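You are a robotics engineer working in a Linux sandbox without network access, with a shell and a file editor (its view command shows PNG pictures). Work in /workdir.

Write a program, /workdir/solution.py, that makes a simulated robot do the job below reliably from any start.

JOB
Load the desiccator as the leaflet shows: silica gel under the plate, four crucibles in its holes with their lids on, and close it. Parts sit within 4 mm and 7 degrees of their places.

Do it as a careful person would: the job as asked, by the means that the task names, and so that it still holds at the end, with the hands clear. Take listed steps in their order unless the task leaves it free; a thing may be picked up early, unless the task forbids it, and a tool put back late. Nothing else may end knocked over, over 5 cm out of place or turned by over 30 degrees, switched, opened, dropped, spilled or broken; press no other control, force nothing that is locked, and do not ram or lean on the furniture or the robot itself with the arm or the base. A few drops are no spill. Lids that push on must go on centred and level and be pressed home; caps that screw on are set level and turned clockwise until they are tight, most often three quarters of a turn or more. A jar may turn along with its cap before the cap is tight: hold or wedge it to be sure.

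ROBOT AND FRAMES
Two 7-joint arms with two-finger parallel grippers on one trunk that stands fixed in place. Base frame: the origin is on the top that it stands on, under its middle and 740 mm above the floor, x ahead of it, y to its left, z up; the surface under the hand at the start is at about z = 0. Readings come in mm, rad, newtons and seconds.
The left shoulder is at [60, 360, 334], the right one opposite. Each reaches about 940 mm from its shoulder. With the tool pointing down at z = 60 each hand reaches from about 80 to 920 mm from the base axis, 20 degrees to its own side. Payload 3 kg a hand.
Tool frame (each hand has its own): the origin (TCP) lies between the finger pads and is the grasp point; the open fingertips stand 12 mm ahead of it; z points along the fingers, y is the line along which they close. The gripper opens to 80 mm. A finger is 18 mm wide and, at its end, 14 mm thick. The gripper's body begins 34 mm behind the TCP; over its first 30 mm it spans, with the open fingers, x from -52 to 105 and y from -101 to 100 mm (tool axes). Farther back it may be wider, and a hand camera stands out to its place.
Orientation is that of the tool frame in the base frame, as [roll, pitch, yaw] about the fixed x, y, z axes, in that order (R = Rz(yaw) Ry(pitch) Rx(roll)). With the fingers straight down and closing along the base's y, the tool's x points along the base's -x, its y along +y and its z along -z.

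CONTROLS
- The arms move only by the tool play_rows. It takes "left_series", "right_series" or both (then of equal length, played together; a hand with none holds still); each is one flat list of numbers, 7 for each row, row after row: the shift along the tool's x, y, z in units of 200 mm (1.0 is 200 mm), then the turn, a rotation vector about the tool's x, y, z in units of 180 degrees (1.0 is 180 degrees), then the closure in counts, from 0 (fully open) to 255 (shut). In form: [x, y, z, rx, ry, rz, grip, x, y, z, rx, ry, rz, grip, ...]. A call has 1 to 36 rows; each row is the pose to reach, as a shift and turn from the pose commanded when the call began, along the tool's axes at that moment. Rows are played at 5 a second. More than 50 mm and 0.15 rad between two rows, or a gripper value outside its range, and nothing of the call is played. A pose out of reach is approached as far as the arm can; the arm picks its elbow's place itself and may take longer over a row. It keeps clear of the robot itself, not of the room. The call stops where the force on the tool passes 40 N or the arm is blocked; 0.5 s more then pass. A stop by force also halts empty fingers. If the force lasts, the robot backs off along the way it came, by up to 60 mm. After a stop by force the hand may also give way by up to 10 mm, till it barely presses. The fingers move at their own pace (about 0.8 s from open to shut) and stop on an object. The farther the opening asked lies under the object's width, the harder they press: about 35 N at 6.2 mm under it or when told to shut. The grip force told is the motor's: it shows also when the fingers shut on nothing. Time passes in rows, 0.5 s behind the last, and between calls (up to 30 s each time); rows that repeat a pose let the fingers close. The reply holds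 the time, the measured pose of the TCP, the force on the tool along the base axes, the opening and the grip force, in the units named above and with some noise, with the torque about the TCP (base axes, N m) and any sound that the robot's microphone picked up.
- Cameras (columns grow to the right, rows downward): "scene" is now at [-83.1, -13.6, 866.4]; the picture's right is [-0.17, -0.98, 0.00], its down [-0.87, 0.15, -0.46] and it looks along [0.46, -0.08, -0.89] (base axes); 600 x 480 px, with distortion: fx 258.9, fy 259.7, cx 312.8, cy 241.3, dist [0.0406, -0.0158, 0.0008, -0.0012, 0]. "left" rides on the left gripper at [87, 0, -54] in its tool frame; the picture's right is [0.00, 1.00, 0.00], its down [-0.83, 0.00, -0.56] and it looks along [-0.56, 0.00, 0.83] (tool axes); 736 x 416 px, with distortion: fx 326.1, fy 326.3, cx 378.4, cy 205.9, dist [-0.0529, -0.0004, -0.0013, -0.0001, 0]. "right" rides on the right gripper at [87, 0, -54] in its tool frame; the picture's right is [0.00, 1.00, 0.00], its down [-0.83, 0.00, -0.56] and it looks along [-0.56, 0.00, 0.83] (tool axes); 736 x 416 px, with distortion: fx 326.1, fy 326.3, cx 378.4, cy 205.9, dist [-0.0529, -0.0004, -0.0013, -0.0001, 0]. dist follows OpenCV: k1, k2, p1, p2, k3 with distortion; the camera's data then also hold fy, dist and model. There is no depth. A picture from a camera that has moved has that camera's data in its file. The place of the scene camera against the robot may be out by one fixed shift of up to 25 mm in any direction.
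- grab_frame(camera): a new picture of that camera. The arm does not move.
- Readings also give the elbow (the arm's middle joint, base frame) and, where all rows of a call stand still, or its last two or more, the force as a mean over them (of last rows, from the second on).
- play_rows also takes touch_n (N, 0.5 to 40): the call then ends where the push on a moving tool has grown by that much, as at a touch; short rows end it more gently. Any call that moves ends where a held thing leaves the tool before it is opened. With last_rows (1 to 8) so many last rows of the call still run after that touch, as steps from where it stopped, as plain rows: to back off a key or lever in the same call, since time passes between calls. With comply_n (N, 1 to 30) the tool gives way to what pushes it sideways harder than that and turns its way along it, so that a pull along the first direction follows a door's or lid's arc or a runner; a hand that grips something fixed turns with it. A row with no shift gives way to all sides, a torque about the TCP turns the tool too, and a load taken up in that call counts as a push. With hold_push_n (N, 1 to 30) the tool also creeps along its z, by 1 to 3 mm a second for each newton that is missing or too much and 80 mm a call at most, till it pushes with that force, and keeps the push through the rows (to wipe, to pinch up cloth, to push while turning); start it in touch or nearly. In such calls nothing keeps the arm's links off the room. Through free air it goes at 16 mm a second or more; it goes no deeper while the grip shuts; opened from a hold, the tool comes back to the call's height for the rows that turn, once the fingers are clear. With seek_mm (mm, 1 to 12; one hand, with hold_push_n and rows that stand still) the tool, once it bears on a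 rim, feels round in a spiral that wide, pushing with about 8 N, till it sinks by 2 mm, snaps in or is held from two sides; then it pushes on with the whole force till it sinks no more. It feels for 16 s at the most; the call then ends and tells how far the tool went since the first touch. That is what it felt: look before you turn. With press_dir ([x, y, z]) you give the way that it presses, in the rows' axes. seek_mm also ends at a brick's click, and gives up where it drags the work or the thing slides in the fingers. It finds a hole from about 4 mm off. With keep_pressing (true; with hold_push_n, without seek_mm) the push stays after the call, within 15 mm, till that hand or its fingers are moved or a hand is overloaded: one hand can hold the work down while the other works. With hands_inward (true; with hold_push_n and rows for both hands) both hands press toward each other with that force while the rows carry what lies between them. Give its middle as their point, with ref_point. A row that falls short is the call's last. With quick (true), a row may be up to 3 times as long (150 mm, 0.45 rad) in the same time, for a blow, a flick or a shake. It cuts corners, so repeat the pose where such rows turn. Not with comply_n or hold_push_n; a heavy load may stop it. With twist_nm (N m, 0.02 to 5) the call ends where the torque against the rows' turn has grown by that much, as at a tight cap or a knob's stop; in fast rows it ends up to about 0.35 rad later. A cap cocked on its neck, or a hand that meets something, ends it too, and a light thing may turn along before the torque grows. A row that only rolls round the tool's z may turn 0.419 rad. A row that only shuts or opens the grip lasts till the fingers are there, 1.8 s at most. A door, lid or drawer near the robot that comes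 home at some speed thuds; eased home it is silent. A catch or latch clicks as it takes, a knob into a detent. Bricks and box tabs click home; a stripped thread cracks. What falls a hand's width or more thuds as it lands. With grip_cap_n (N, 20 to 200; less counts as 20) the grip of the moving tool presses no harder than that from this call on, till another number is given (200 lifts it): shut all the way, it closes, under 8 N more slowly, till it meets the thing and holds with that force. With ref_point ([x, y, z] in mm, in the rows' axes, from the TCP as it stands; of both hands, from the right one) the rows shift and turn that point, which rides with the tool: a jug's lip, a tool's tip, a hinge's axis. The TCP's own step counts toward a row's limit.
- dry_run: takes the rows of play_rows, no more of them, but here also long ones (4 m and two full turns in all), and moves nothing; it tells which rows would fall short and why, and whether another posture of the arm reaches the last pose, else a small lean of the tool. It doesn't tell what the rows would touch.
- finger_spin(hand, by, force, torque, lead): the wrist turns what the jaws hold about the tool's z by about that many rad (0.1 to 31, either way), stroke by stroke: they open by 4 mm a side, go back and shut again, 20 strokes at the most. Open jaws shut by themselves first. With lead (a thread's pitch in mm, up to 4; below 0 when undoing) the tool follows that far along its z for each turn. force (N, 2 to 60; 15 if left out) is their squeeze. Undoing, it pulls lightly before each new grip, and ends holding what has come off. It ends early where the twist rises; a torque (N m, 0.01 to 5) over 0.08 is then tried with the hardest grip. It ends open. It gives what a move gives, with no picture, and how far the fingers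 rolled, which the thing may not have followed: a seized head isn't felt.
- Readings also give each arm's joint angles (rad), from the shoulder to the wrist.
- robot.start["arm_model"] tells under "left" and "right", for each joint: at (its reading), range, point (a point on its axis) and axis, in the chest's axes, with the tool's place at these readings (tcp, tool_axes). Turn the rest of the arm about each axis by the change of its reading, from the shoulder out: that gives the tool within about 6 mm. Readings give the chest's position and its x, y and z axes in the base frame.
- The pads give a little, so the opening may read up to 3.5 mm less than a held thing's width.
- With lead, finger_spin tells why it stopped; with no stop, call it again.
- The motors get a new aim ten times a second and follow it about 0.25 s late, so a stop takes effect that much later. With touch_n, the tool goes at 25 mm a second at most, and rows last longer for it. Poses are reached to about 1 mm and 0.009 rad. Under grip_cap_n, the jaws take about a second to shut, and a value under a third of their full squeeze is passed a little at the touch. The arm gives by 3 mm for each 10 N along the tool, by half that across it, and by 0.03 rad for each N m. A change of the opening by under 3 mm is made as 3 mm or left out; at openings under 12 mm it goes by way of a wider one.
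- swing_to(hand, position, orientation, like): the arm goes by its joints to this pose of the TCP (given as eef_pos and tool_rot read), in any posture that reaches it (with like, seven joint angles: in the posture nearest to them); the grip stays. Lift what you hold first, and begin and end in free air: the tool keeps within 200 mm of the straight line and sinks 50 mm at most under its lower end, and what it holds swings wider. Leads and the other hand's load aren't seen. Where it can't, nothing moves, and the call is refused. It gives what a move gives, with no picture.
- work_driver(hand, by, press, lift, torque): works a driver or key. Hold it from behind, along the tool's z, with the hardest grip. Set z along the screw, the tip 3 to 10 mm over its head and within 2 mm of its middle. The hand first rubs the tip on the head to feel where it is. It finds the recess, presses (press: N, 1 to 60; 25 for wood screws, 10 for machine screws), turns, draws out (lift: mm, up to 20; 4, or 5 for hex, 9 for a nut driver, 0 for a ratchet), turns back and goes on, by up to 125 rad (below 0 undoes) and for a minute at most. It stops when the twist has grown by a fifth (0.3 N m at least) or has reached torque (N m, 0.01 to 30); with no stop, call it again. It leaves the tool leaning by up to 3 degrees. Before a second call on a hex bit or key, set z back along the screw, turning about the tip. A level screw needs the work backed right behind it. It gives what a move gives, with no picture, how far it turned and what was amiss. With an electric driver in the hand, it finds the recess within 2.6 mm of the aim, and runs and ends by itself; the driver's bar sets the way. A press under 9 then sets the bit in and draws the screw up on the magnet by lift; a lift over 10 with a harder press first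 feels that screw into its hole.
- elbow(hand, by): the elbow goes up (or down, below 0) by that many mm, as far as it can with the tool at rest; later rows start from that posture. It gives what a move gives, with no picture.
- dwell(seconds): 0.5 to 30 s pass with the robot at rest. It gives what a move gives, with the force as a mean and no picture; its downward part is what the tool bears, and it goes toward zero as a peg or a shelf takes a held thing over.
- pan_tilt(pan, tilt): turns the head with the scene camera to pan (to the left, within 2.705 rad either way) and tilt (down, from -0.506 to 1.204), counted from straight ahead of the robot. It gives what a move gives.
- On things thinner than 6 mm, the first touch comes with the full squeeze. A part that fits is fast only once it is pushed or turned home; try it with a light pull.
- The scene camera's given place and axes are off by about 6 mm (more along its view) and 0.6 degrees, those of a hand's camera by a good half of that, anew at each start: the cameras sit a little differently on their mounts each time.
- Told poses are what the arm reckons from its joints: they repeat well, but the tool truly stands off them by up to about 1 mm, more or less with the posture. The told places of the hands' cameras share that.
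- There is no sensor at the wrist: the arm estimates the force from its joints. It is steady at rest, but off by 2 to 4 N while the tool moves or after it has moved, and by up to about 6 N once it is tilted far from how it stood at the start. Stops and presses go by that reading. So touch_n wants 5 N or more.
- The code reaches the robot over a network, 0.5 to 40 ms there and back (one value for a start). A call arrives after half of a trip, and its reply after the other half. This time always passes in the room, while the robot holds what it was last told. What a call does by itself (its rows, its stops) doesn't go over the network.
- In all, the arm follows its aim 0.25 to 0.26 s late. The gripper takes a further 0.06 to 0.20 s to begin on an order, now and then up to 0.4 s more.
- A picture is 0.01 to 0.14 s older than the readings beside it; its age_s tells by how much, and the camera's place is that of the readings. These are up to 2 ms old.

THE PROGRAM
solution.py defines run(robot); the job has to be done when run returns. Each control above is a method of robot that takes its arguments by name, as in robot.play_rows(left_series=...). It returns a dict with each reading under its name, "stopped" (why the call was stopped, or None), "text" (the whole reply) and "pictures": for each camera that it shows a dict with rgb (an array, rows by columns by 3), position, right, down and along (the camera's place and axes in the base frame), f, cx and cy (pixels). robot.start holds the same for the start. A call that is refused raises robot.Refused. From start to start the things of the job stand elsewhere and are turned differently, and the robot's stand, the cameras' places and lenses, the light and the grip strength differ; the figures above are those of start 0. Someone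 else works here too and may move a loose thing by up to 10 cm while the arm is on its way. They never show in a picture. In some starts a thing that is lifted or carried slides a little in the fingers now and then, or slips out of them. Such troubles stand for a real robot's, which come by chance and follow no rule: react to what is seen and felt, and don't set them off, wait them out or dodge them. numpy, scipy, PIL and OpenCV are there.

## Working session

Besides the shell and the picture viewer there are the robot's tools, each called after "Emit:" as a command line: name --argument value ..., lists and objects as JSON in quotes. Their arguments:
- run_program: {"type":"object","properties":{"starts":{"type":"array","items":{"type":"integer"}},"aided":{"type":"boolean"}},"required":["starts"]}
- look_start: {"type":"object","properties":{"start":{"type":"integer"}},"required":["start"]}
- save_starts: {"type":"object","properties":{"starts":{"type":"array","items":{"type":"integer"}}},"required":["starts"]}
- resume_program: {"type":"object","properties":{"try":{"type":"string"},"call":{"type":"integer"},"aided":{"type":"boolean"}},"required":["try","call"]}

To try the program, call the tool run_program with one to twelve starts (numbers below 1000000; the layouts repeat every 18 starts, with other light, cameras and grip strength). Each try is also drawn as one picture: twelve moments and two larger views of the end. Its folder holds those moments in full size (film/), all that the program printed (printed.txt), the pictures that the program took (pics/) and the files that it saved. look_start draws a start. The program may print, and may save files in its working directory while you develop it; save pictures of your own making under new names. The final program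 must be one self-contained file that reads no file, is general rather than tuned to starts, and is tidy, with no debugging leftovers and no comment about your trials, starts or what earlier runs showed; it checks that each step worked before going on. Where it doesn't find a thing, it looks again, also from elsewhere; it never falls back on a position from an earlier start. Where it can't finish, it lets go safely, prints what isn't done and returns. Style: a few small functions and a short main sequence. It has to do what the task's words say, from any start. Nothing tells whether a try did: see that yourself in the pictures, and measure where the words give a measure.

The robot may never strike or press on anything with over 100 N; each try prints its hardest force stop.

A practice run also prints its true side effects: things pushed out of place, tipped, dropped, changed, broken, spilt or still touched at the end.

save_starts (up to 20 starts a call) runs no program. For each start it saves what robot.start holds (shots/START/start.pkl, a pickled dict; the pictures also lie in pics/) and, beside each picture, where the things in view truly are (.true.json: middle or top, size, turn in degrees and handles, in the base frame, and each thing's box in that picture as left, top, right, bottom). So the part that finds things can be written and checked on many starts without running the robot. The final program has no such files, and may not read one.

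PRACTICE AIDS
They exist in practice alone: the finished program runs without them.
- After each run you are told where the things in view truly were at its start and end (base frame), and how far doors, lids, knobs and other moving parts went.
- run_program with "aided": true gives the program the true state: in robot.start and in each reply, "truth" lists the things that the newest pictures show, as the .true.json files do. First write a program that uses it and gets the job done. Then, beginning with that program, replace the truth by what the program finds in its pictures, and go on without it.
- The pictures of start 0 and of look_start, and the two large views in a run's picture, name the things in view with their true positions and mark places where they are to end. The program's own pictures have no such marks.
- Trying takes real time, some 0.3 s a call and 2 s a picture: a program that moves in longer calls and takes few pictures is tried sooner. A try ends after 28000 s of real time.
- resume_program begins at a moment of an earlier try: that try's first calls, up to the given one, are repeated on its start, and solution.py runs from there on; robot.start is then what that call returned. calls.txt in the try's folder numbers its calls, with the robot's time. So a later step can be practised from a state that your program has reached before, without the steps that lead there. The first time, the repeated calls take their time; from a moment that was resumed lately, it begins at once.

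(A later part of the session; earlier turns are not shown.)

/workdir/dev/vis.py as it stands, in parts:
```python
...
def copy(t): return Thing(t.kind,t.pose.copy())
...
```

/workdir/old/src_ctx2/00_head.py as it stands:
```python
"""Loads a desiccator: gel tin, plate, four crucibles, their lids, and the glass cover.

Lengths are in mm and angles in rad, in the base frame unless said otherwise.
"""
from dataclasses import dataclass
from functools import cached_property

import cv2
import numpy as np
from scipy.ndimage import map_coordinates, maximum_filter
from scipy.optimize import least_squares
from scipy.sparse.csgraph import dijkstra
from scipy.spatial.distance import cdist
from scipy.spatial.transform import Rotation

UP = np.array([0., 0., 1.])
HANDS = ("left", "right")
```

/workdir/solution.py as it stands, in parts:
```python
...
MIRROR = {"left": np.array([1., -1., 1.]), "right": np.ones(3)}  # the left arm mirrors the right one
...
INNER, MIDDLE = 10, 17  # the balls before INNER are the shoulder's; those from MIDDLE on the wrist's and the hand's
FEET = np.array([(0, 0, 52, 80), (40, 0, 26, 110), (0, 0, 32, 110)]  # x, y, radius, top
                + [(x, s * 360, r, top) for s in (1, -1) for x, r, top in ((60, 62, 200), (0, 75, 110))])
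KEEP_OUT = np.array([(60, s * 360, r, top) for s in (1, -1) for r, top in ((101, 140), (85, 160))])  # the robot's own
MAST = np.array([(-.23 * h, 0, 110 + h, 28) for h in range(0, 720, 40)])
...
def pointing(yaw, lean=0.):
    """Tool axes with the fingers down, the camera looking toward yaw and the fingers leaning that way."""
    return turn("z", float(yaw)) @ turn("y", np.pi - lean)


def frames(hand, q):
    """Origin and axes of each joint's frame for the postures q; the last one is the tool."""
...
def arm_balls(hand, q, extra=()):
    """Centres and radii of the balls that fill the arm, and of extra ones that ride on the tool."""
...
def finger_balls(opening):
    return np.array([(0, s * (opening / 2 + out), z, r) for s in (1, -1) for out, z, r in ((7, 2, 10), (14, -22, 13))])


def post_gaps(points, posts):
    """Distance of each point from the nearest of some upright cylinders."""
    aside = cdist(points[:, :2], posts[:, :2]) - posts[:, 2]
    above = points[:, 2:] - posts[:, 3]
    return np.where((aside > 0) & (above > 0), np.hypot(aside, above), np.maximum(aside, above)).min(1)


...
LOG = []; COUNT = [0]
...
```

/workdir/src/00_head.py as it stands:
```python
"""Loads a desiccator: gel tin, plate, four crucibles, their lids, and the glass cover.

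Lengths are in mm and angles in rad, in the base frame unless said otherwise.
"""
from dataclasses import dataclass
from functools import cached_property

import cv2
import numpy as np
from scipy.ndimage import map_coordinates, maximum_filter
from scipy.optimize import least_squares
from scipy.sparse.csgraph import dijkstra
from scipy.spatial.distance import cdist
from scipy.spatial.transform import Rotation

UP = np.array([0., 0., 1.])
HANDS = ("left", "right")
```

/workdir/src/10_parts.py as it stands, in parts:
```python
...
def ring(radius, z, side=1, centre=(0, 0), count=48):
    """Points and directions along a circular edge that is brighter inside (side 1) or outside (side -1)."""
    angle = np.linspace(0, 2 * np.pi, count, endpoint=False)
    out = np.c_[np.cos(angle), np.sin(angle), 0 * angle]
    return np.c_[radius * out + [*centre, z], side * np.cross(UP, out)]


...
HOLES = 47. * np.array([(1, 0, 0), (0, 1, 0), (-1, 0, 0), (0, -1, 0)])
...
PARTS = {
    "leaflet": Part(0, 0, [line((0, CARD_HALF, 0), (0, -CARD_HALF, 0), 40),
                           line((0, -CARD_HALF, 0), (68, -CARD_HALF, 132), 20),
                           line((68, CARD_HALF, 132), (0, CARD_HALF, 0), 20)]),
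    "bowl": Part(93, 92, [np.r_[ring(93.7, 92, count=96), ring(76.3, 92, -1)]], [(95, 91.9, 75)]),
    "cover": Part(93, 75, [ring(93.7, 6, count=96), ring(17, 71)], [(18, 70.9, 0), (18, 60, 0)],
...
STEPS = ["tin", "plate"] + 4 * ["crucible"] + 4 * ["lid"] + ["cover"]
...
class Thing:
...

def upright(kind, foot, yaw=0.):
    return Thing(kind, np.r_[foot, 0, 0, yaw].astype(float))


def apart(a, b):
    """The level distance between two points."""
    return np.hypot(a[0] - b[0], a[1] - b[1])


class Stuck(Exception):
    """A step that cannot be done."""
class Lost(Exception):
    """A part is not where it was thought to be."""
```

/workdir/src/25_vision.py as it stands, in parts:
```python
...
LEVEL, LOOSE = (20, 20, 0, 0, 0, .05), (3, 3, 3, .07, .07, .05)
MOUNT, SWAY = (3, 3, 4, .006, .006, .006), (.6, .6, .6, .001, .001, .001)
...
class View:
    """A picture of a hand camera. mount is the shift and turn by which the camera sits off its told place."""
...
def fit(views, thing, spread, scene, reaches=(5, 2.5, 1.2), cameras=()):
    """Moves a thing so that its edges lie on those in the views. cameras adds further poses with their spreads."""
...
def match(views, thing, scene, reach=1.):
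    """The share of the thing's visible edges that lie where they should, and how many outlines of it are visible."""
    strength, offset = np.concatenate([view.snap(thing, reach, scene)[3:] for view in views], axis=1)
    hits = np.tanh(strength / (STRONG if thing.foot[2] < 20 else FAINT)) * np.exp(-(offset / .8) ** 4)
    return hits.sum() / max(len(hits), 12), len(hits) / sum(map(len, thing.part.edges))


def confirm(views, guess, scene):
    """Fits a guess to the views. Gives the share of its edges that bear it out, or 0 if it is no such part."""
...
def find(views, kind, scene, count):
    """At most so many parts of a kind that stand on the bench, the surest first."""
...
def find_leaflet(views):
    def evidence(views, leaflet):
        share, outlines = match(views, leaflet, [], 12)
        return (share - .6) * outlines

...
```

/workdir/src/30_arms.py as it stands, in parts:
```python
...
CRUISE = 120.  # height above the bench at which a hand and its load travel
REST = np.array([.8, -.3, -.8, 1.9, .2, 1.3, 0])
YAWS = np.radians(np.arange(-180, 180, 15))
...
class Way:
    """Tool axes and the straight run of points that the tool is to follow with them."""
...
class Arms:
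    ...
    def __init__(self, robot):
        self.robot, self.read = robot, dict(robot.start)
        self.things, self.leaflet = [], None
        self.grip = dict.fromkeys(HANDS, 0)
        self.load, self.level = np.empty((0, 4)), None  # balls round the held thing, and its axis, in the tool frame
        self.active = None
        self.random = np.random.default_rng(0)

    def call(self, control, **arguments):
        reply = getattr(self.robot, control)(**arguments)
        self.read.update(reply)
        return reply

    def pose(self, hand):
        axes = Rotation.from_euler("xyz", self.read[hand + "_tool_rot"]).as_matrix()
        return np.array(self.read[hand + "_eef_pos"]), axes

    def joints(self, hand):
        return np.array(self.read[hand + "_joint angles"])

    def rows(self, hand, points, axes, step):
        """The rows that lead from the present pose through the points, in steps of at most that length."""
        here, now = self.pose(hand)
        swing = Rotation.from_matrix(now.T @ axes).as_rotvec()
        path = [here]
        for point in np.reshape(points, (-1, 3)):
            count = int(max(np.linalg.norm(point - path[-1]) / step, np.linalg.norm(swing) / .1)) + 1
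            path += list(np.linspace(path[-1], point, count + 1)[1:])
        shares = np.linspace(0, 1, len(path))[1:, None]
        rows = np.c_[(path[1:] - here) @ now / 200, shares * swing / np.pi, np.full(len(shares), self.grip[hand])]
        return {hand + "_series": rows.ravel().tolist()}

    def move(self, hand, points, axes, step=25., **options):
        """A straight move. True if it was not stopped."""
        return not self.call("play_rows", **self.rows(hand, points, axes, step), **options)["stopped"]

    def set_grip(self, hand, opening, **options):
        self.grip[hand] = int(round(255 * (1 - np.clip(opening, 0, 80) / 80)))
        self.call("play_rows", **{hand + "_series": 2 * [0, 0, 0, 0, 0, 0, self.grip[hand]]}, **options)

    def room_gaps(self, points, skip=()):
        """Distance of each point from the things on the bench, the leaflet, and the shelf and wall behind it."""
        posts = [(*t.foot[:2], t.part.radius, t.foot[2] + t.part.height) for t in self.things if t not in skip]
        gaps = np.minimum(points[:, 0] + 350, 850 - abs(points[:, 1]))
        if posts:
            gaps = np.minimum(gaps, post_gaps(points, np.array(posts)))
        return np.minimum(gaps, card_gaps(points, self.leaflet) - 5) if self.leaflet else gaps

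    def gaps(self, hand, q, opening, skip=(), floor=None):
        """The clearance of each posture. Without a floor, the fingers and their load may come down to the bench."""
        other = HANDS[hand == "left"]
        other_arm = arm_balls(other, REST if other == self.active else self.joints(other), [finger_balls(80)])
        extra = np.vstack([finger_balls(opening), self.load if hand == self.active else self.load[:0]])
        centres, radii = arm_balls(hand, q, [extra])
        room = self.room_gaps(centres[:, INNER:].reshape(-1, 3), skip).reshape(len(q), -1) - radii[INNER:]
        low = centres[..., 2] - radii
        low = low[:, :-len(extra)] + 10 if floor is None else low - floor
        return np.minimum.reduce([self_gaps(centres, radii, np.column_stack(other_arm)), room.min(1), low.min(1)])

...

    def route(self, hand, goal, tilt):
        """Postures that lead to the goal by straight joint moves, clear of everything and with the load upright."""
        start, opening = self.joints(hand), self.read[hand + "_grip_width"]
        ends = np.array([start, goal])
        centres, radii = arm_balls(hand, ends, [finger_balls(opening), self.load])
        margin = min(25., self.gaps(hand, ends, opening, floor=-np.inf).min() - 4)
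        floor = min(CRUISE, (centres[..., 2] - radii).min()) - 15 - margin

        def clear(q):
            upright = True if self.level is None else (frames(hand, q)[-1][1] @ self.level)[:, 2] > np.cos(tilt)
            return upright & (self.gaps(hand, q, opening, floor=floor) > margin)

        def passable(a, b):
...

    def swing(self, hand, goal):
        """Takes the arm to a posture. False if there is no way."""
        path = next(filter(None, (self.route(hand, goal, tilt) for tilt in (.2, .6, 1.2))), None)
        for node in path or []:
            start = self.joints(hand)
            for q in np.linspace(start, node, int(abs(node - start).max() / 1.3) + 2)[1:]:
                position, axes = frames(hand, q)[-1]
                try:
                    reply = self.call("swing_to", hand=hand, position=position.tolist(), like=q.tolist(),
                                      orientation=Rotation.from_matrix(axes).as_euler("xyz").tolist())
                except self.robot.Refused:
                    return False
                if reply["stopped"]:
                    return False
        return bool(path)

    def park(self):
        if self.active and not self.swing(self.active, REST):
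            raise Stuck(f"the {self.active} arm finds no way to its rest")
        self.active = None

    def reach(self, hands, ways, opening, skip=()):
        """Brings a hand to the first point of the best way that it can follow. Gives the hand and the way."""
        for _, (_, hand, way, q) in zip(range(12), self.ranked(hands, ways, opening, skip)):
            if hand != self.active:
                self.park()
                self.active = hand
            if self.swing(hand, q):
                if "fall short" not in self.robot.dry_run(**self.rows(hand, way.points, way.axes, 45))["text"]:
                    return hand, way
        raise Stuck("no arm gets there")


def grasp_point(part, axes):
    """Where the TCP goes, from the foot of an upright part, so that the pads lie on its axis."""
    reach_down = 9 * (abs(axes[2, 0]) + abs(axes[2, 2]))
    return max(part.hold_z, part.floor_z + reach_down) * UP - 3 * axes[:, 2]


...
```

View /tmp/a.png

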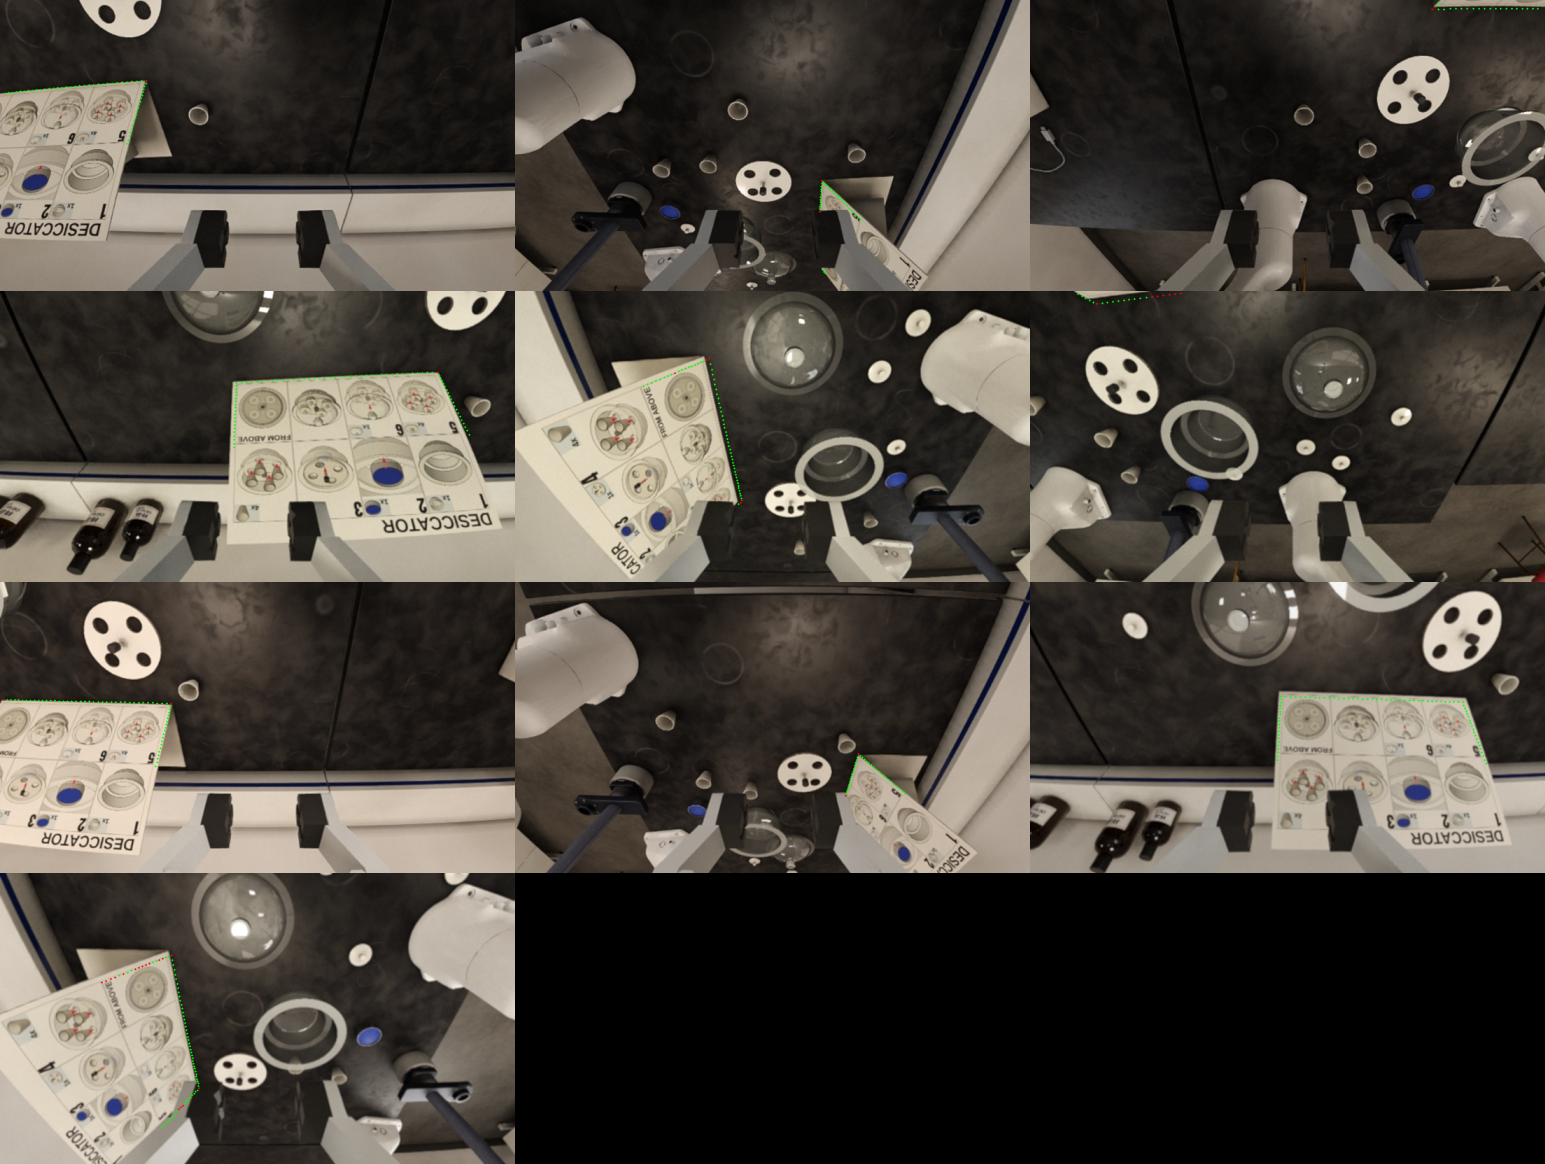

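```bash
cd /workdir; sed -i 's/match(views, leaflet, \[\], 12)/match(views, leaflet, [], 12 if len(views) == 1 else 25)/' src/25_vision.py
python - <<'EOF'
s=open('src/30_arms.py').read()
a=s.index("\n\ndef grasp_point")
s=s[:a]
s=s.replace("""        self.load, self.level = np.empty((0, 4)), None  # balls round the held thing, and its axis, in the tool frame
        self.active = None
""","""        self.active = None  # the hand that is at work; the other one rests
        self.held = None  # what it holds, posed in the tool's frame
""")
s=s.replace("""        self.read.update(reply)
        return reply
""","""        self.read.update(reply)
        if self.held and ("left the tool" in str(reply["stopped"]) or self.opening < self.held.part.width - 6):
            self.held = None
            raise Lost("a part slipped out of the fingers")
        return reply

    @property
    def opening(self):
        return self.read[self.active + "_grip_width"]
""")
s=s.replace('''    def pose(self, hand):
        axes = Rotation.from_euler("xyz", self.read[hand + "_tool_rot"]).as_matrix()
        return np.array(self.read[hand + "_eef_pos"]), axes
''','''    def pose(self):
        axes = Rotation.from_euler("xyz", self.read[self.active + "_tool_rot"]).as_matrix()
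        return np.array(self.read[self.active + "_eef_pos"]), axes
''')
s=s.replace("def rows(self, hand, points, axes, step):","def rows(self, points, axes, step):").replace("here, now = self.pose(hand)","here, now = self.pose()")
s=s.replace("""        rows = np.c_[(path[1:] - here) @ now / 200, shares * swing / np.pi, np.full(len(shares), self.grip[hand])]
        return {hand + "_series": rows.ravel().tolist()}""","""        rows = np.c_[(path[1:] - here) @ now / 200, shares * swing / np.pi, 0 * shares + self.grip[self.active]]
        return {self.active + "_series": rows.ravel().tolist()}""")
s=s.replace("def move(self, hand, points","def move(self, points").replace("self.rows(hand, ","self.rows(")
s=s.replace('''    def set_grip(self, hand, opening, **options):
        self.grip[hand] = int(round(255 * (1 - np.clip(opening, 0, 80) / 80)))
        self.call("play_rows", **{hand + "_series": 2 * [0, 0, 0, 0, 0, 0, self.grip[hand]]}, **options)
''','''    def set_grip(self, opening, **options):
        self.grip[self.active] = grip = int(round(255 * (1 - np.clip(opening, 0, 80) / 80)))
        self.call("play_rows", **{self.active + "_series": 2 * [0, 0, 0, 0, 0, 0, grip]}, **options)

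    def extra_balls(self, hand, opening):
        """Balls that fill the fingers and what they hold, in the tool's frame."""
        if not self.held or hand != self.active:
            return finger_balls(opening)
        rim = ring(max(self.held.part.radius - 22, 0), 10, count=8)[:, :3]
        return np.vstack([finger_balls(opening), np.c_[self.held.foot + rim @ self.held.axes.T, np.full(8, 22)]])
''')
s=s.replace("""np.vstack([finger_balls(opening), self.load if hand == self.active else self.load[:0]])""","self.extra_balls(hand, opening)")
s=s.replace("def route(self, hand, goal, tilt):","def route(self, goal, tilt):")
s=s.replace("""        start, opening = self.joints(hand), self.read[hand + "_grip_width"]
""","""        hand, start, opening = self.active, self.joints(self.active), self.opening
""")
s=s.replace("[finger_balls(opening), self.load])","[self.extra_balls(hand, opening)])")
s=s.replace("""            upright = True if self.level is None else (frames(hand, q)[-1][1] @ self.level)[:, 2] > np.cos(tilt)
            return upright & (""","""            level = not self.held or frames(hand, q)[-1][1][:, 2] @ self.pose()[1][2] > np.cos(tilt)
            return level & (""")
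s=s.replace("def swing(self, hand, goal):","def swing(self, goal):").replace("self.route(hand, goal, tilt)","self.route(goal, tilt)")
s=s.replace('''False if there is no way."""
''','''False if there is no way."""
        hand = self.active
''')
s=s.replace("self.swing(self.active, REST)","self.swing(REST)")
s=s.replace("Gives the hand and the way.","Gives that way.")
s=s.replace("""            if self.swing(hand, q):
                if "fall short" not in self.robot.dry_run(**self.rows(way.points, way.axes, 45))["text"]:
                    return hand, way
""","""            if self.swing(q) and "fall short" not in self.robot.dry_run(**self.rows(way.points, way.axes, 45))["text"]:
                return way
""")
open('src/30_arms.py','w').write(s)

s=open('src/10_parts.py').read()
s=s.replace('''

def upright(''','''
    def moved(self, position, axes):
        """This thing, posed in a frame with that origin and those axes, as posed outside that frame."""
        axes, foot = axes @ self.axes, position + axes @ self.foot
        heading = np.arctan2(axes[1, 2], axes[0, 2])
        tilt = np.arccos(axes[2, 2].clip(-1, 1)) * np.array([-np.sin(heading), np.cos(heading), 0])
        spin = cv2.Rodrigues(tilt)[0].T @ axes
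        return Thing(self.kind, np.r_[foot, tilt[:2], np.arctan2(spin[1, 0], spin[0, 0])])


def upright(''')
open('src/10_parts.py','w').write(s)
EOF
cat > src/40_bench.py <<'EOF'

# ---------------------------------------------------------------- knowing where the things are

ABOVE = 235.  # the height from which a hand looks into the desiccator
LOOKOUTS = [[(400, 300, 0), (420, 420, -90), (520, 300, 180)],  # x, y and heading of the left hand; the right mirrors it
            [(380, 150, 90), (350, 400, 135), (380, 60, 180), (560, 150, 0)],
            [(560, 400, 60), (300, 480, 180), (500, 80, -90)]]


class Bench(Arms):
    """Keeps the map up to date from the pictures of the hands' cameras."""

    def __init__(self, robot):
        super().__init__(robot)
        self.mounts = {hand: np.zeros(6) for hand in HANDS}
        self.bowl, self.placed = None, {}

    def scene(self, but=None):
        """All that may hide something."""
        things = self.things + [self.leaflet, self.held and self.held.moved(*self.pose())]
        return [thing for thing in things if thing and thing is not but]

    def within(self, thing):
        return thing.foot[2] > 3 and apart(thing.foot, self.bowl.foot) < 80

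    def desiccator(self):
        return [self.bowl, *filter(self.within, self.things)]

    def loose(self, kind):
        return [thing for thing in self.things if thing.kind == kind and thing not in self.placed.values()]

    def view(self):
        balls = [MAST, [(x, y, z, r) for x, y, r, top in FEET for z in np.arange(top - r / 2, 0, -50)]]
        for hand in HANDS:
            fingers = finger_balls(self.read[hand + "_grip_width"]) + [0, 0, 0, 2]
            arm = np.column_stack(arm_balls(hand, self.joints(hand), [fingers]))
            balls.append(np.r_[arm[:MIDDLE], arm[-len(fingers):]] if hand == self.active else arm)
        picture = self.robot.grab_frame(camera=self.active)["pictures"][self.active]
        return View(picture, self.mounts[self.active], np.vstack(balls))

    def look_from(self, lookouts):
        views = []
        for hand in sorted(HANDS, key=lambda hand: hand != self.active):
            side = -MIRROR[hand][1]
            for x, y, heading in lookouts:
                point = np.array([[x, side * y, 400.]])
                ways = [Way(pointing(np.radians(side * heading + off)), point, abs(off) / 5) for off in (0, 15, -15, 30, -30)]
                with suppress(Stuck):
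                    self.reach({hand: 0}, ways, self.read[hand + "_grip_width"])
                    views.append(self.view())
        return views

    def hover(self, hands):
        """Brings an empty hand over the middle of the desiccator."""
        self.reach(hands, [Way(pointing(yaw), self.bowl.foot[None] + ABOVE * UP) for yaw in YAWS], 80)

    def calibrate(self, views):
        """Finds how the cameras sit on the hands, from the desiccator's flange as seen while each wrist rolls."""
        views = list(views)
        for hand in sorted(HANDS, key=lambda hand: hand != self.active):
            self.hover({hand: 0})
            posture = self.joints(hand)
            for roll in (-2.8, -.8, 1.2):
                self.swing(np.r_[posture[:6], roll])
                views.append(self.view())
                self.locate(views[-1], self.bowl)
        views = [view for view in views if match([view], self.bowl, self.scene(), 20)[0] > .5]
        cameras = [(mount, MOUNT) for mount in self.mounts.values()] + [(view.sway, SWAY) for view in views]
        fit(views, self.bowl, LEVEL, self.scene(), (12, 5, 2, 1), cameras)

    def survey(self):
        """Maps the bench afresh, and looks from further places as long as something is missing."""
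        views = []
        for lookouts in LOOKOUTS:
            views += self.look_from(lookouts)
            self.leaflet = self.leaflet or find_leaflet(views)
            if not self.bowl and (found := find(views, "bowl", self.scene(), 1)):
                self.bowl, self.things = found[0], found
                self.calibrate(views)
            if self.bowl and self.leaflet and self.take_stock(views):
                return
        if not self.bowl:
            raise Stuck("the desiccator is nowhere to be seen")

    def take_stock(self, views):
        """Replaces what is known of the loose things by what the views show. True if none is missing."""
        fit(views, self.leaflet, LEVEL, [], (12, 5, 2))
        self.things = self.desiccator()
        for kind in ("cover", "plate", "tin", "crucible", "lid"):
            self.things += find(views, kind, self.scene(), STEPS.count(kind) - sum(t.kind == kind for t in self.things))
        return len(self.things) > len(STEPS)

    def locate(self, view, thing, spread=LEVEL):
        """Moves a thing to where the view shows it, at its place on the map or nearby. False if it does not show."""
        scene, guess = self.scene(but=thing), Thing(thing.kind, thing.pose.copy())
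        fit([view], guess, spread, scene)
        share, outlines = match([view], guess, scene)
        if share < max(thing.part.sure, .55) or outlines < .12:
            guesses = sorted(view.guesses(thing.kind, scene, thing.foot[2]), key=lambda g: apart(g.foot, thing.foot))
            near = 150 if thing.foot[2] < 3 else 30
            guess = next((g for g in guesses if apart(g.foot, thing.foot) < near and confirm([view], g, scene) > .55), None)
            if not guess:
                return False
            fit([view], guess, spread, scene)
        for other in self.desiccator()[1:] if thing is self.bowl else []:
            other.foot[:] += guess.foot - thing.foot
        thing.pose[:] = guess.pose
        return True

    def feel_held(self, view):
        """Measures how the held thing lies in the fingers."""
        position, axes = self.pose()
        thing = self.held.moved(position, axes)
        fit([view], thing, LOOSE, [])
        if match([view], thing, [])[0] > .4:
            self.held = thing.moved(-position @ axes, axes.T)

EOF
cat > src/50_job.py <<'EOF'

# ---------------------------------------------------------------- handling

GRIP_N, TOUCH_N = 30, 6
LEANS = {0: 0, 15: 6, -15: 6, -30: 6, -45: 7, 27: 8, -56: 9}  # degrees, and what each costs: it means a second grasp
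LOWEST = 61.  # of the TCP in the desiccator; below that the hand would sit on the flange
BOTH = dict.fromkeys(HANDS, 0)


def grasp_point(thing, axes):
    """Where the TCP goes so that the pads lie on the thing's axis."""
    reach_down = 9 * (abs(axes[2, 0]) + abs(axes[2, 2]))
    return thing.foot + max(thing.part.hold_z, thing.part.floor_z + reach_down) * thing.axes[:, 2] - 3 * axes[:, 2]


def grasp_ways(thing, yaws=YAWS, leans=LEANS):
    """Ways along the tool's axis to a grasp, from well above or, at a cost, from close by."""
    return [Way(axes, grasp_point(thing, axes) - np.outer([back, back / 2, 0], axes[:, 2]), leans[lean] + cost)
            for lean in leans for axes in (pointing(yaw, np.radians(lean)) for yaw in yaws)
            for back, cost in ((CRUISE, 0), (60, 2))]


class Loader(Bench):
    """Takes the parts up, puts them in their seats and checks them there."""

    def seat(self, step):
        """Where the foot of a step's part belongs, and the thing that it sits on."""
        kind = STEPS[step]
        host = self.placed[1] if kind == "crucible" else self.placed[step - 4] if kind == "lid" else self.bowl
        foot = host.foot + (host.axes @ HOLES[step - 2] if kind == "crucible" else 0)
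        return np.r_[foot[:2], PARTS[kind].seat_z], host

    def seat_yaws(self, step):
        """Near the wall, the fingers only have room when they close along it."""
        x, y, _ = self.seat(step)[0] - self.bowl.foot
        return np.arctan2(y, x) + np.array([0, np.pi]) if np.hypot(x, y) > 20 else YAWS

    def seat_ways(self, step, hang):
        """Ways from above the desiccator down to a seat, for a part whose foot lies at hang in the tool's frame."""
        ways = []
        for axes in map(pointing, self.seat_yaws(step)):
            end = self.seat(step)[0] - axes @ hang
            heights = [ABOVE - 40, 140, max(end[2], LOWEST)]
            ways.append(Way(axes, np.array([self.bowl.foot + ABOVE * UP] + [[*end[:2], z] for z in heights])))
        return ways

    def close_in(self, thing, way):
        """Goes down a way to a grasp, looking again from afar and from close by. False if the thing has moved."""
        planned = thing.foot.copy()
        if not self.locate(self.view(), thing, LOOSE if self.within(thing) else LEVEL):
            raise Lost(f"the {thing.kind} is gone")
        if apart(thing.foot, planned) > 8:
            return False
        self.move(grasp_point(thing, way.axes) - (thing.part.height - thing.part.hold_z + 26) * way.axes[:, 2], way.axes)
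        if not self.within(thing) and not (self.locate(self.view(), thing) and apart(thing.foot, planned) < 8):
            return False
        return self.move(grasp_point(thing, way.axes), way.axes, step=5, touch_n=8)

    def pick(self, thing, hands, **choices):
        inside = self.within(thing)
        opening = thing.part.width + (thing.part.play if inside else 22)
        for _ in range(5):
            way = self.reach(hands, grasp_ways(thing, **choices), opening, self.desiccator() if inside else [thing])
            self.set_grip(opening)
            if self.close_in(thing, way):
                self.set_grip(0, grip_cap_n=GRIP_N)
                if abs(self.opening - thing.part.width) < 4:
                    position, axes = self.pose()
                    self.things.remove(thing)
                    self.held = thing.moved(-position @ axes, axes.T)
                    self.move([position + 15 * UP, way.points[0]], way.axes)
                    return
                self.set_grip(opening)
            self.move([self.pose()[0] - 20 * way.axes[:, 2], way.points[0]], way.axes)
        raise Lost(f"the {thing.kind} could not be grasped")

    def lower(self, foot, axes, lowest=0.):
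        """Takes the held thing straight down till its foot is there. False if it met something on the way."""
        thing = self.held.moved(0, axes)
        if thing.tilt * thing.part.radius > 1.8:
            axes = cv2.Rodrigues(thing.pose[3:] * [-1, -1, 0] * min(1, .09 / thing.tilt))[0] @ axes
        end = foot - axes @ self.held.foot
        end[2] = max(end[2], lowest)
        self.move([[*end[:2], self.pose()[0][2] - 10], end + [0, 0, 110 * bool(lowest) - foot[2] + 25 * (not lowest)]], axes)
        if self.move([end + 20 * UP, end + 4 * UP], axes, step=4, touch_n=TOUCH_N):
            self.move(end, axes, step=1, touch_n=TOUCH_N)
        return self.pose()[0][2] - end[2] < 2.3

    def release(self):
        position, axes = self.pose()
        thing, self.held = self.held.moved(position, axes), None
        self.set_grip(thing.part.width + thing.part.play)
        self.things.append(thing)
        return thing

    def withdraw(self):
        """Backs the hand up and out of the things."""
        position, axes = self.pose()
        if position[2] < 170:
            self.move([position - 25 * axes[:, 2], position - 25 * axes[:, 2] + (170 - position[2]) * UP], axes)

    def set_aside(self):
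        """Stands the held thing on a free patch of the bench that both hands reach."""
        spots = np.array([(x, y, 0.) for x in range(200, 640, 40) for y in range(-400, 401, 40)])
        room = np.minimum(self.room_gaps(spots + 20 * UP), post_gaps(spots, KEEP_OUT) - 40) - self.held.part.radius
        costs = np.maximum(110 - room, 0) / 10 + np.linalg.norm(spots - [400, 50, 0], axis=1) / 100
        lean = np.arcsin(self.held.axes[0, 2])
        ways = [Way(axes, spots[i] - axes @ self.held.foot + np.outer([100, 50, 0], UP), costs[i], spots[i])
                for i in np.argsort(costs)[:6] for axes in (pointing(yaw, lean) for yaw in YAWS[::2])]
        way = self.reach({self.active: 0}, ways, self.held.part.width + self.held.part.play)
        self.feel_held(self.view())
        self.lower(way.note, way.axes)
        self.release().pose[2:5] = 0
        self.withdraw()

    def fetch(self, kind, step):
        """Takes up a part of that kind with the fingers straight down, in a hand that can take it to the step's seat."""
        part = PARTS[kind]
        ways = self.seat_ways(step, (part.hold_z + 3) * UP)
        costs = {hand: self.cost({hand: 0}, ways, part.width + part.play, self.desiccator()) for hand in HANDS}
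        hands = {hand: min(cost - min(costs.values()), 8) for hand, cost in costs.items()}
        for _ in range(3):
            costs = {thing: self.cost(hands, grasp_ways(thing), part.width + 22, [thing]) for thing in self.loose(kind)}
            if not costs:
                raise Lost(f"no {kind} is to be seen")
            self.pick(min(costs, key=costs.get), hands)
            if hands[self.active] < 8 and self.held.axes[2, 2] < -.99:
                return
            self.set_aside()
        raise Stuck(f"no hand can take a {kind} to its place")

    def look_in(self, step):
        """A picture from above the desiccator, with the desiccator and the host of a step's part measured in it."""
        view = self.view()
        if not self.locate(view, self.bowl):
            raise Lost("the desiccator is gone")
        host = self.seat(step)[1]
        if host is not self.bowl:
            self.locate(view, host, (1, 1, 0, 0, 0, .05))
        return view

    def put_in(self, step):
        """Seats the held part and lets go of it. If it does not go in, it is set aside for a fresh grasp."""
        opening = self.held.part.width + self.held.part.play
        for _ in range(3):
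            way = self.reach({self.active: 0}, self.seat_ways(step, self.held.foot), opening, self.desiccator())
            self.feel_held(self.look_in(step))
            if apart(self.bowl.foot, way.points[0]) > 8:
                continue
            seated = self.lower(self.seat(step)[0], way.axes, LOWEST)
            if seated:
                self.release().pose[2:5] = self.seat(step)[0][2], 0, 0
            self.withdraw()
            self.move(way.points[0], way.axes)
            if seated:
                return
        self.set_aside()

    def sits(self, thing, step):
        """Whether a part in the desiccator is well within 4 mm and 7 degrees of its seat."""
        if not self.active or np.linalg.norm(self.pose()[0] - self.bowl.foot - ABOVE * UP) > 20:
            self.hover(BOTH)
        for _ in range(2):
            view = self.look_in(step)
            seat = self.seat(step)[0]
            thing.pose[2:5] = seat[2], 0, 0
            seen = self.locate(view, thing, LOOSE)
            if seen and thing.tilt < np.radians(5) and abs(thing.foot[2] - seat[2]) < 3:
                thing.pose[2:5] = seat[2], 0, 0
                fit([view], thing, LEVEL, self.scene(), (2, 1))
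                if apart(thing.foot, seat) < 3:
                    return True
            posture = self.joints(self.active)
            self.swing(np.r_[posture[:6], posture[6] + (2 if posture[6] < -.8 else -2)])
        if not seen:
            self.things.remove(thing)
            raise Lost(f"the {thing.kind} does not show in the desiccator")
        return False

    def centre(self, tin):
        """The fingers cannot reach the tin on the desiccator's floor, so it is drawn along with a crucible's foot."""
        self.fetch("crucible", 0)
        for _ in range(4):
            way = self.reach({self.active: 0}, self.seat_ways(0, self.held.foot), 45, self.desiccator())
            view = self.look_in(0)
            self.feel_held(view)
            miss = (self.bowl.foot - tin.foot) * [1, 1, 0] if self.locate(view, tin) else 0 * UP
            if np.linalg.norm(miss) < 2:
                break
            self.lower(tin.foot + (tin.part.height - 1.5) * UP, way.axes, LOWEST)
            position, axes = self.pose()
            self.move(position + miss * (1 + 3 / np.linalg.norm(miss)) - .7 * UP, axes, step=2)
            self.move([self.pose()[0] + 30 * UP, way.points[0]], axes)
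        self.set_aside()

    def load(self, step):
        """Sees to it that a step's part sits in its seat."""
        kind = STEPS[step]
        self.placed.pop(step, None)
        for _ in range(8):
            try:
                thing = next(filter(self.within, self.loose(kind)), None)
                if thing and self.sits(thing, step):
                    self.placed[step] = thing
                    return
                if thing and kind == "tin":
                    self.centre(thing)
                    continue
                if thing:
                    self.pick(thing, BOTH, yaws=self.seat_yaws(step), leans={0: 0})
                else:
                    self.fetch(kind, step)
                self.put_in(step)
            except Lost:
                self.withdraw()
                self.set_grip(30)
                self.survey()
                if len(self.things) <= len(STEPS) and not any(map(self.within, self.loose(kind))):
                    self.things.append(upright(kind, self.seat(step)[0]))
        raise Stuck(f"the {kind} would not go into its place")

    def get_ready(self):
        for self.active in HANDS:
            position, axes = self.pose()
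            self.grip[self.active] = 160
            self.move([*position[:2], 450], axes, step=40)
        for self.active in HANDS:
            self.park()

    def stand_down(self):
        """Sets down whatever is still held and takes the hands away."""
        with suppress(Stuck, Lost):
            if self.held:
                self.withdraw()
                self.set_aside()
        with suppress(Stuck, Lost):
            if self.active:
                self.withdraw()
                self.park()


# Each crucible is looked at again before the lids go on, and each lid before the cover.
ORDER = [0, 1, 2, 3, 4, 5, 2, 3, 4, 6, 7, 8, 9, 6, 7, 8, 10]


def run(robot):
    loader = Loader(robot)
    try:
        loader.get_ready()
        loader.survey()
        for step in ORDER:
            loader.load(step)
        print("The desiccator is loaded and closed.")
    except (Stuck, robot.Refused) as why:
        print(f"Stopped: {why}. Not in place:", ", ".join(k for i, k in enumerate(STEPS) if i not in loader.placed))
    loader.stand_down()
EOF
sed -i 's/^from dataclasses import dataclass/from contextlib import suppress\nfrom dataclasses import dataclass/' src/00_head.py
cat > dev/trace.py <<'EOF'


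# ======== development tracing
import time as _time, pickle as _pickle, traceback as _tb
_KIND={'glass desiccator':'bowl','silica gel tin':'tin','porcelain plate':'plate','crucible':'crucible','crucible lid':'lid','desiccator lid':'cover'}
_run = run
def run(robot):
    np.set_printoptions(precision=1, suppress=True, linewidth=200)
    out = open('out.txt', 'w'); LOG = []; stack = []; state = {}; t0 = _time.time()
    def P(*a): print(*a, file=out, flush=True)
    grab = robot.grab_frame
    class Robot:
        def __getattr__(self, k): return getattr(robot, k)
        def grab_frame(self, camera):
            r = grab(camera=camera); A = state['A']
            state['truth'] = r.get('truth', [])
            LOG.append(dict(tag='/'.join(stack), hand=camera, pic={k: v for k, v in r['pictures'][camera].items() if k != 'rgb'}, truth=state['truth'],
                read={k: v for k, v in A.read.items() if k not in ('pictures', 'truth', 'arm_model')}, mounts={h: m.copy() for h, m in A.mounts.items()},
                things=[(t.kind, t.pose.copy()) for t in A.things], leaflet=A.leaflet and A.leaflet.pose.copy(), held=A.held and (A.held.kind, A.held.pose.copy())))
            return r
    def true(thing):
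        c = [t for t in state.get('truth', []) if _KIND.get(t['name']) == thing.kind]
        mid = thing.foot + thing.axes[:, 2] * thing.part.height / 2
        return min(c, key=lambda t: np.linalg.norm(t['centre'] - mid)) if c else None
    def err(thing):
        t = true(thing); return t and (thing.foot + thing.axes[:, 2] * thing.part.height / 2 - t['centre'], t['tilt'])
    def wrap(name, after=None):
        f = getattr(Loader, name)
        def g(A, *a, **k):
            state['A'] = A; stack.append(name + ''.join(':' + x.kind for x in a if isinstance(x, Thing)))
            try: r = f(A, *a, **k)
            except (Lost, Stuck, robot.Refused) as e:
                if not getattr(e, 'told', 0): e.told = 1; P('!!', type(e).__name__, str(e)[:150], '/'.join(stack), A.active and A.pose()[0], 't%.0f' % A.read['clock'], 'pic', len(LOG) - 1, 'call', state.get('n'))
                raise
            finally: stack.pop()
            if after: after(A, r, *a, **k)
            return r
        setattr(Loader, name, g)
    def called(A, r, control, **k):
        if r['stopped'] and 'as was asked' not in r['stopped']: P('!! STOP', control, r['stopped'][:90], '/'.join(stack), A.pose()[0], 't%.0f' % r['clock'])
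    def surveyed(A, r, *a):
        P('survey t%.0f' % A.read['clock'], len(A.things), A.leaflet and A.leaflet.pose[[0, 1, 5]], ' '.join('%s(%d,%d)%s' % (t.kind[:2], *t.foot[:2], ' TILT%d' % np.degrees(t.tilt) if t.tilt else '') for t in A.things if not A.within(t)))
    def sat(A, r, thing, step):
        t, h = true(thing), true(A.seat(step)[1]); seat = A.seat(step)[0]
        tr = t and h and (np.array(t['centre']) - h['centre'] - (seat - A.seat(step)[1].foot))[:2]
        bad = t and h and (np.linalg.norm(tr) > 3.6 or t['tilt'] > 6)
        if state.get('sat') != id(thing) and id(thing) in state.setdefault('seen', set()) and r and not bad: return
        state.setdefault('seen', set()).add(id(thing)); state['sat'] = id(thing); state.setdefault('keep', []).append(thing)
        P('!! BAD' if bad and r else '  ' if r else '!! no', 'sits', step, thing.kind, thing.foot - seat, 'tilt %.0f' % np.degrees(thing.tilt), 'true', tr, t and t['tilt'], 'pic', len(LOG) - 1)
    def lowered(A, r, foot, axes, *a):
        P('  ' if r else '!! miss', 'lower', A.held.kind, 'dz %.1f' % (A.held.moved(*A.pose()).foot[2] - foot[2]), 'touch' if A.read['stopped'] else '', 'held', A.held.foot, np.degrees(A.held.axes[:2, 2]), state.get('helderr'))
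    def felt(A, r, view):
        e = err(A.held.moved(*A.pose())); b = err(A.bowl)
        state['helderr'] = e and b and ((e[0] - b[0]) @ A.pose()[1], e[1])
    def closed(A, r, thing, way):
        if not r: P('!! close_in', thing.kind, thing.foot, A.read['stopped'] and 'touch', 'pic', len(LOG) - 1)
    def picked(A, r, thing, *a, **k):
        P('pick', thing.kind, thing.foot, A.active[0], 'lean %.0f' % np.degrees(np.arcsin(A.held.axes[0, 2])), 'w%.1f' % A.opening, 't%.0f' % A.read['clock'])
    hooks = dict(call=called, survey=surveyed, sits=sat, lower=lowered, feel_held=felt, close_in=closed, pick=picked,
                 calibrate=lambda A, r, v: P('mounts', *[np.r_[m[:3], np.degrees(m[3:])] for m in A.mounts.values()]),
                 centre=lambda A, r, t: P('!! centred', t.foot - A.bowl.foot))
    for name in ('call survey sits lower feel_held close_in pick calibrate centre put_in set_aside fetch reach load get_ready look_in right_up make_room').split():
        if hasattr(Loader, name): wrap(name, hooks.get(name))
    try: _run(Robot())
    except Exception: P('CRASH', _tb.format_exc()); raise
    finally:
        _pickle.dump(LOG, open('log.pkl', 'wb')); A = state['A']
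        P('END placed', len(A.placed), 't%.0f' % A.read['clock'], 'real %.0f' % (_time.time() - t0))
EOF
cat > dev/build.sh <<'EOF'
cd /workdir; if [ "$1" = final ]; then cat src/*.py > solution.py; else cat src/*.py dev/trace.py > solution.py; fi; python -c "import solution" && wc -l src/*.py | tail -1
EOF
bash dev/build.sh
python - <<'EOF'
import sys; sys.path.insert(0,'/workdir')
from solution import *
t=upright('plate',[400,10,0],.3)
for lean in (0,.3,-.5):
    ax=pointing(1.,lean); p=np.array([400,10,40.])
    h=t.moved(-p@ax,ax.T); print(h.pose,h.moved(p,ax).pose.round(3),np.arcsin(h.axes[0,2]))
EOF
```

```text
  999 total
[ 0.00000000e+00  0.00000000e+00  4.00000000e+01 -3.84734139e-16
 -3.14159265e+00 -7.00000000e-01] [ 4.e+02  1.e+01  0.e+00 -0.e+00 -0.e+00  3.e-01] -1.2246467991473532e-16
[ 1.18208083e+01  0.00000000e+00  3.82134596e+01 -3.47994735e-16
 -2.84159265e+00 -7.00000000e-01] [ 4.e+02  1.e+01  0.e+00 -0.e+00 -0.e+00  3.e-01] -0.3
[-19.17702154   0.          35.10330248  -0.           2.64159265
  -0.7       ] [ 4.e+02  1.e+01 -0.e+00  0.e+00 -0.e+00  3.e-01] 0.5000000000000001
```

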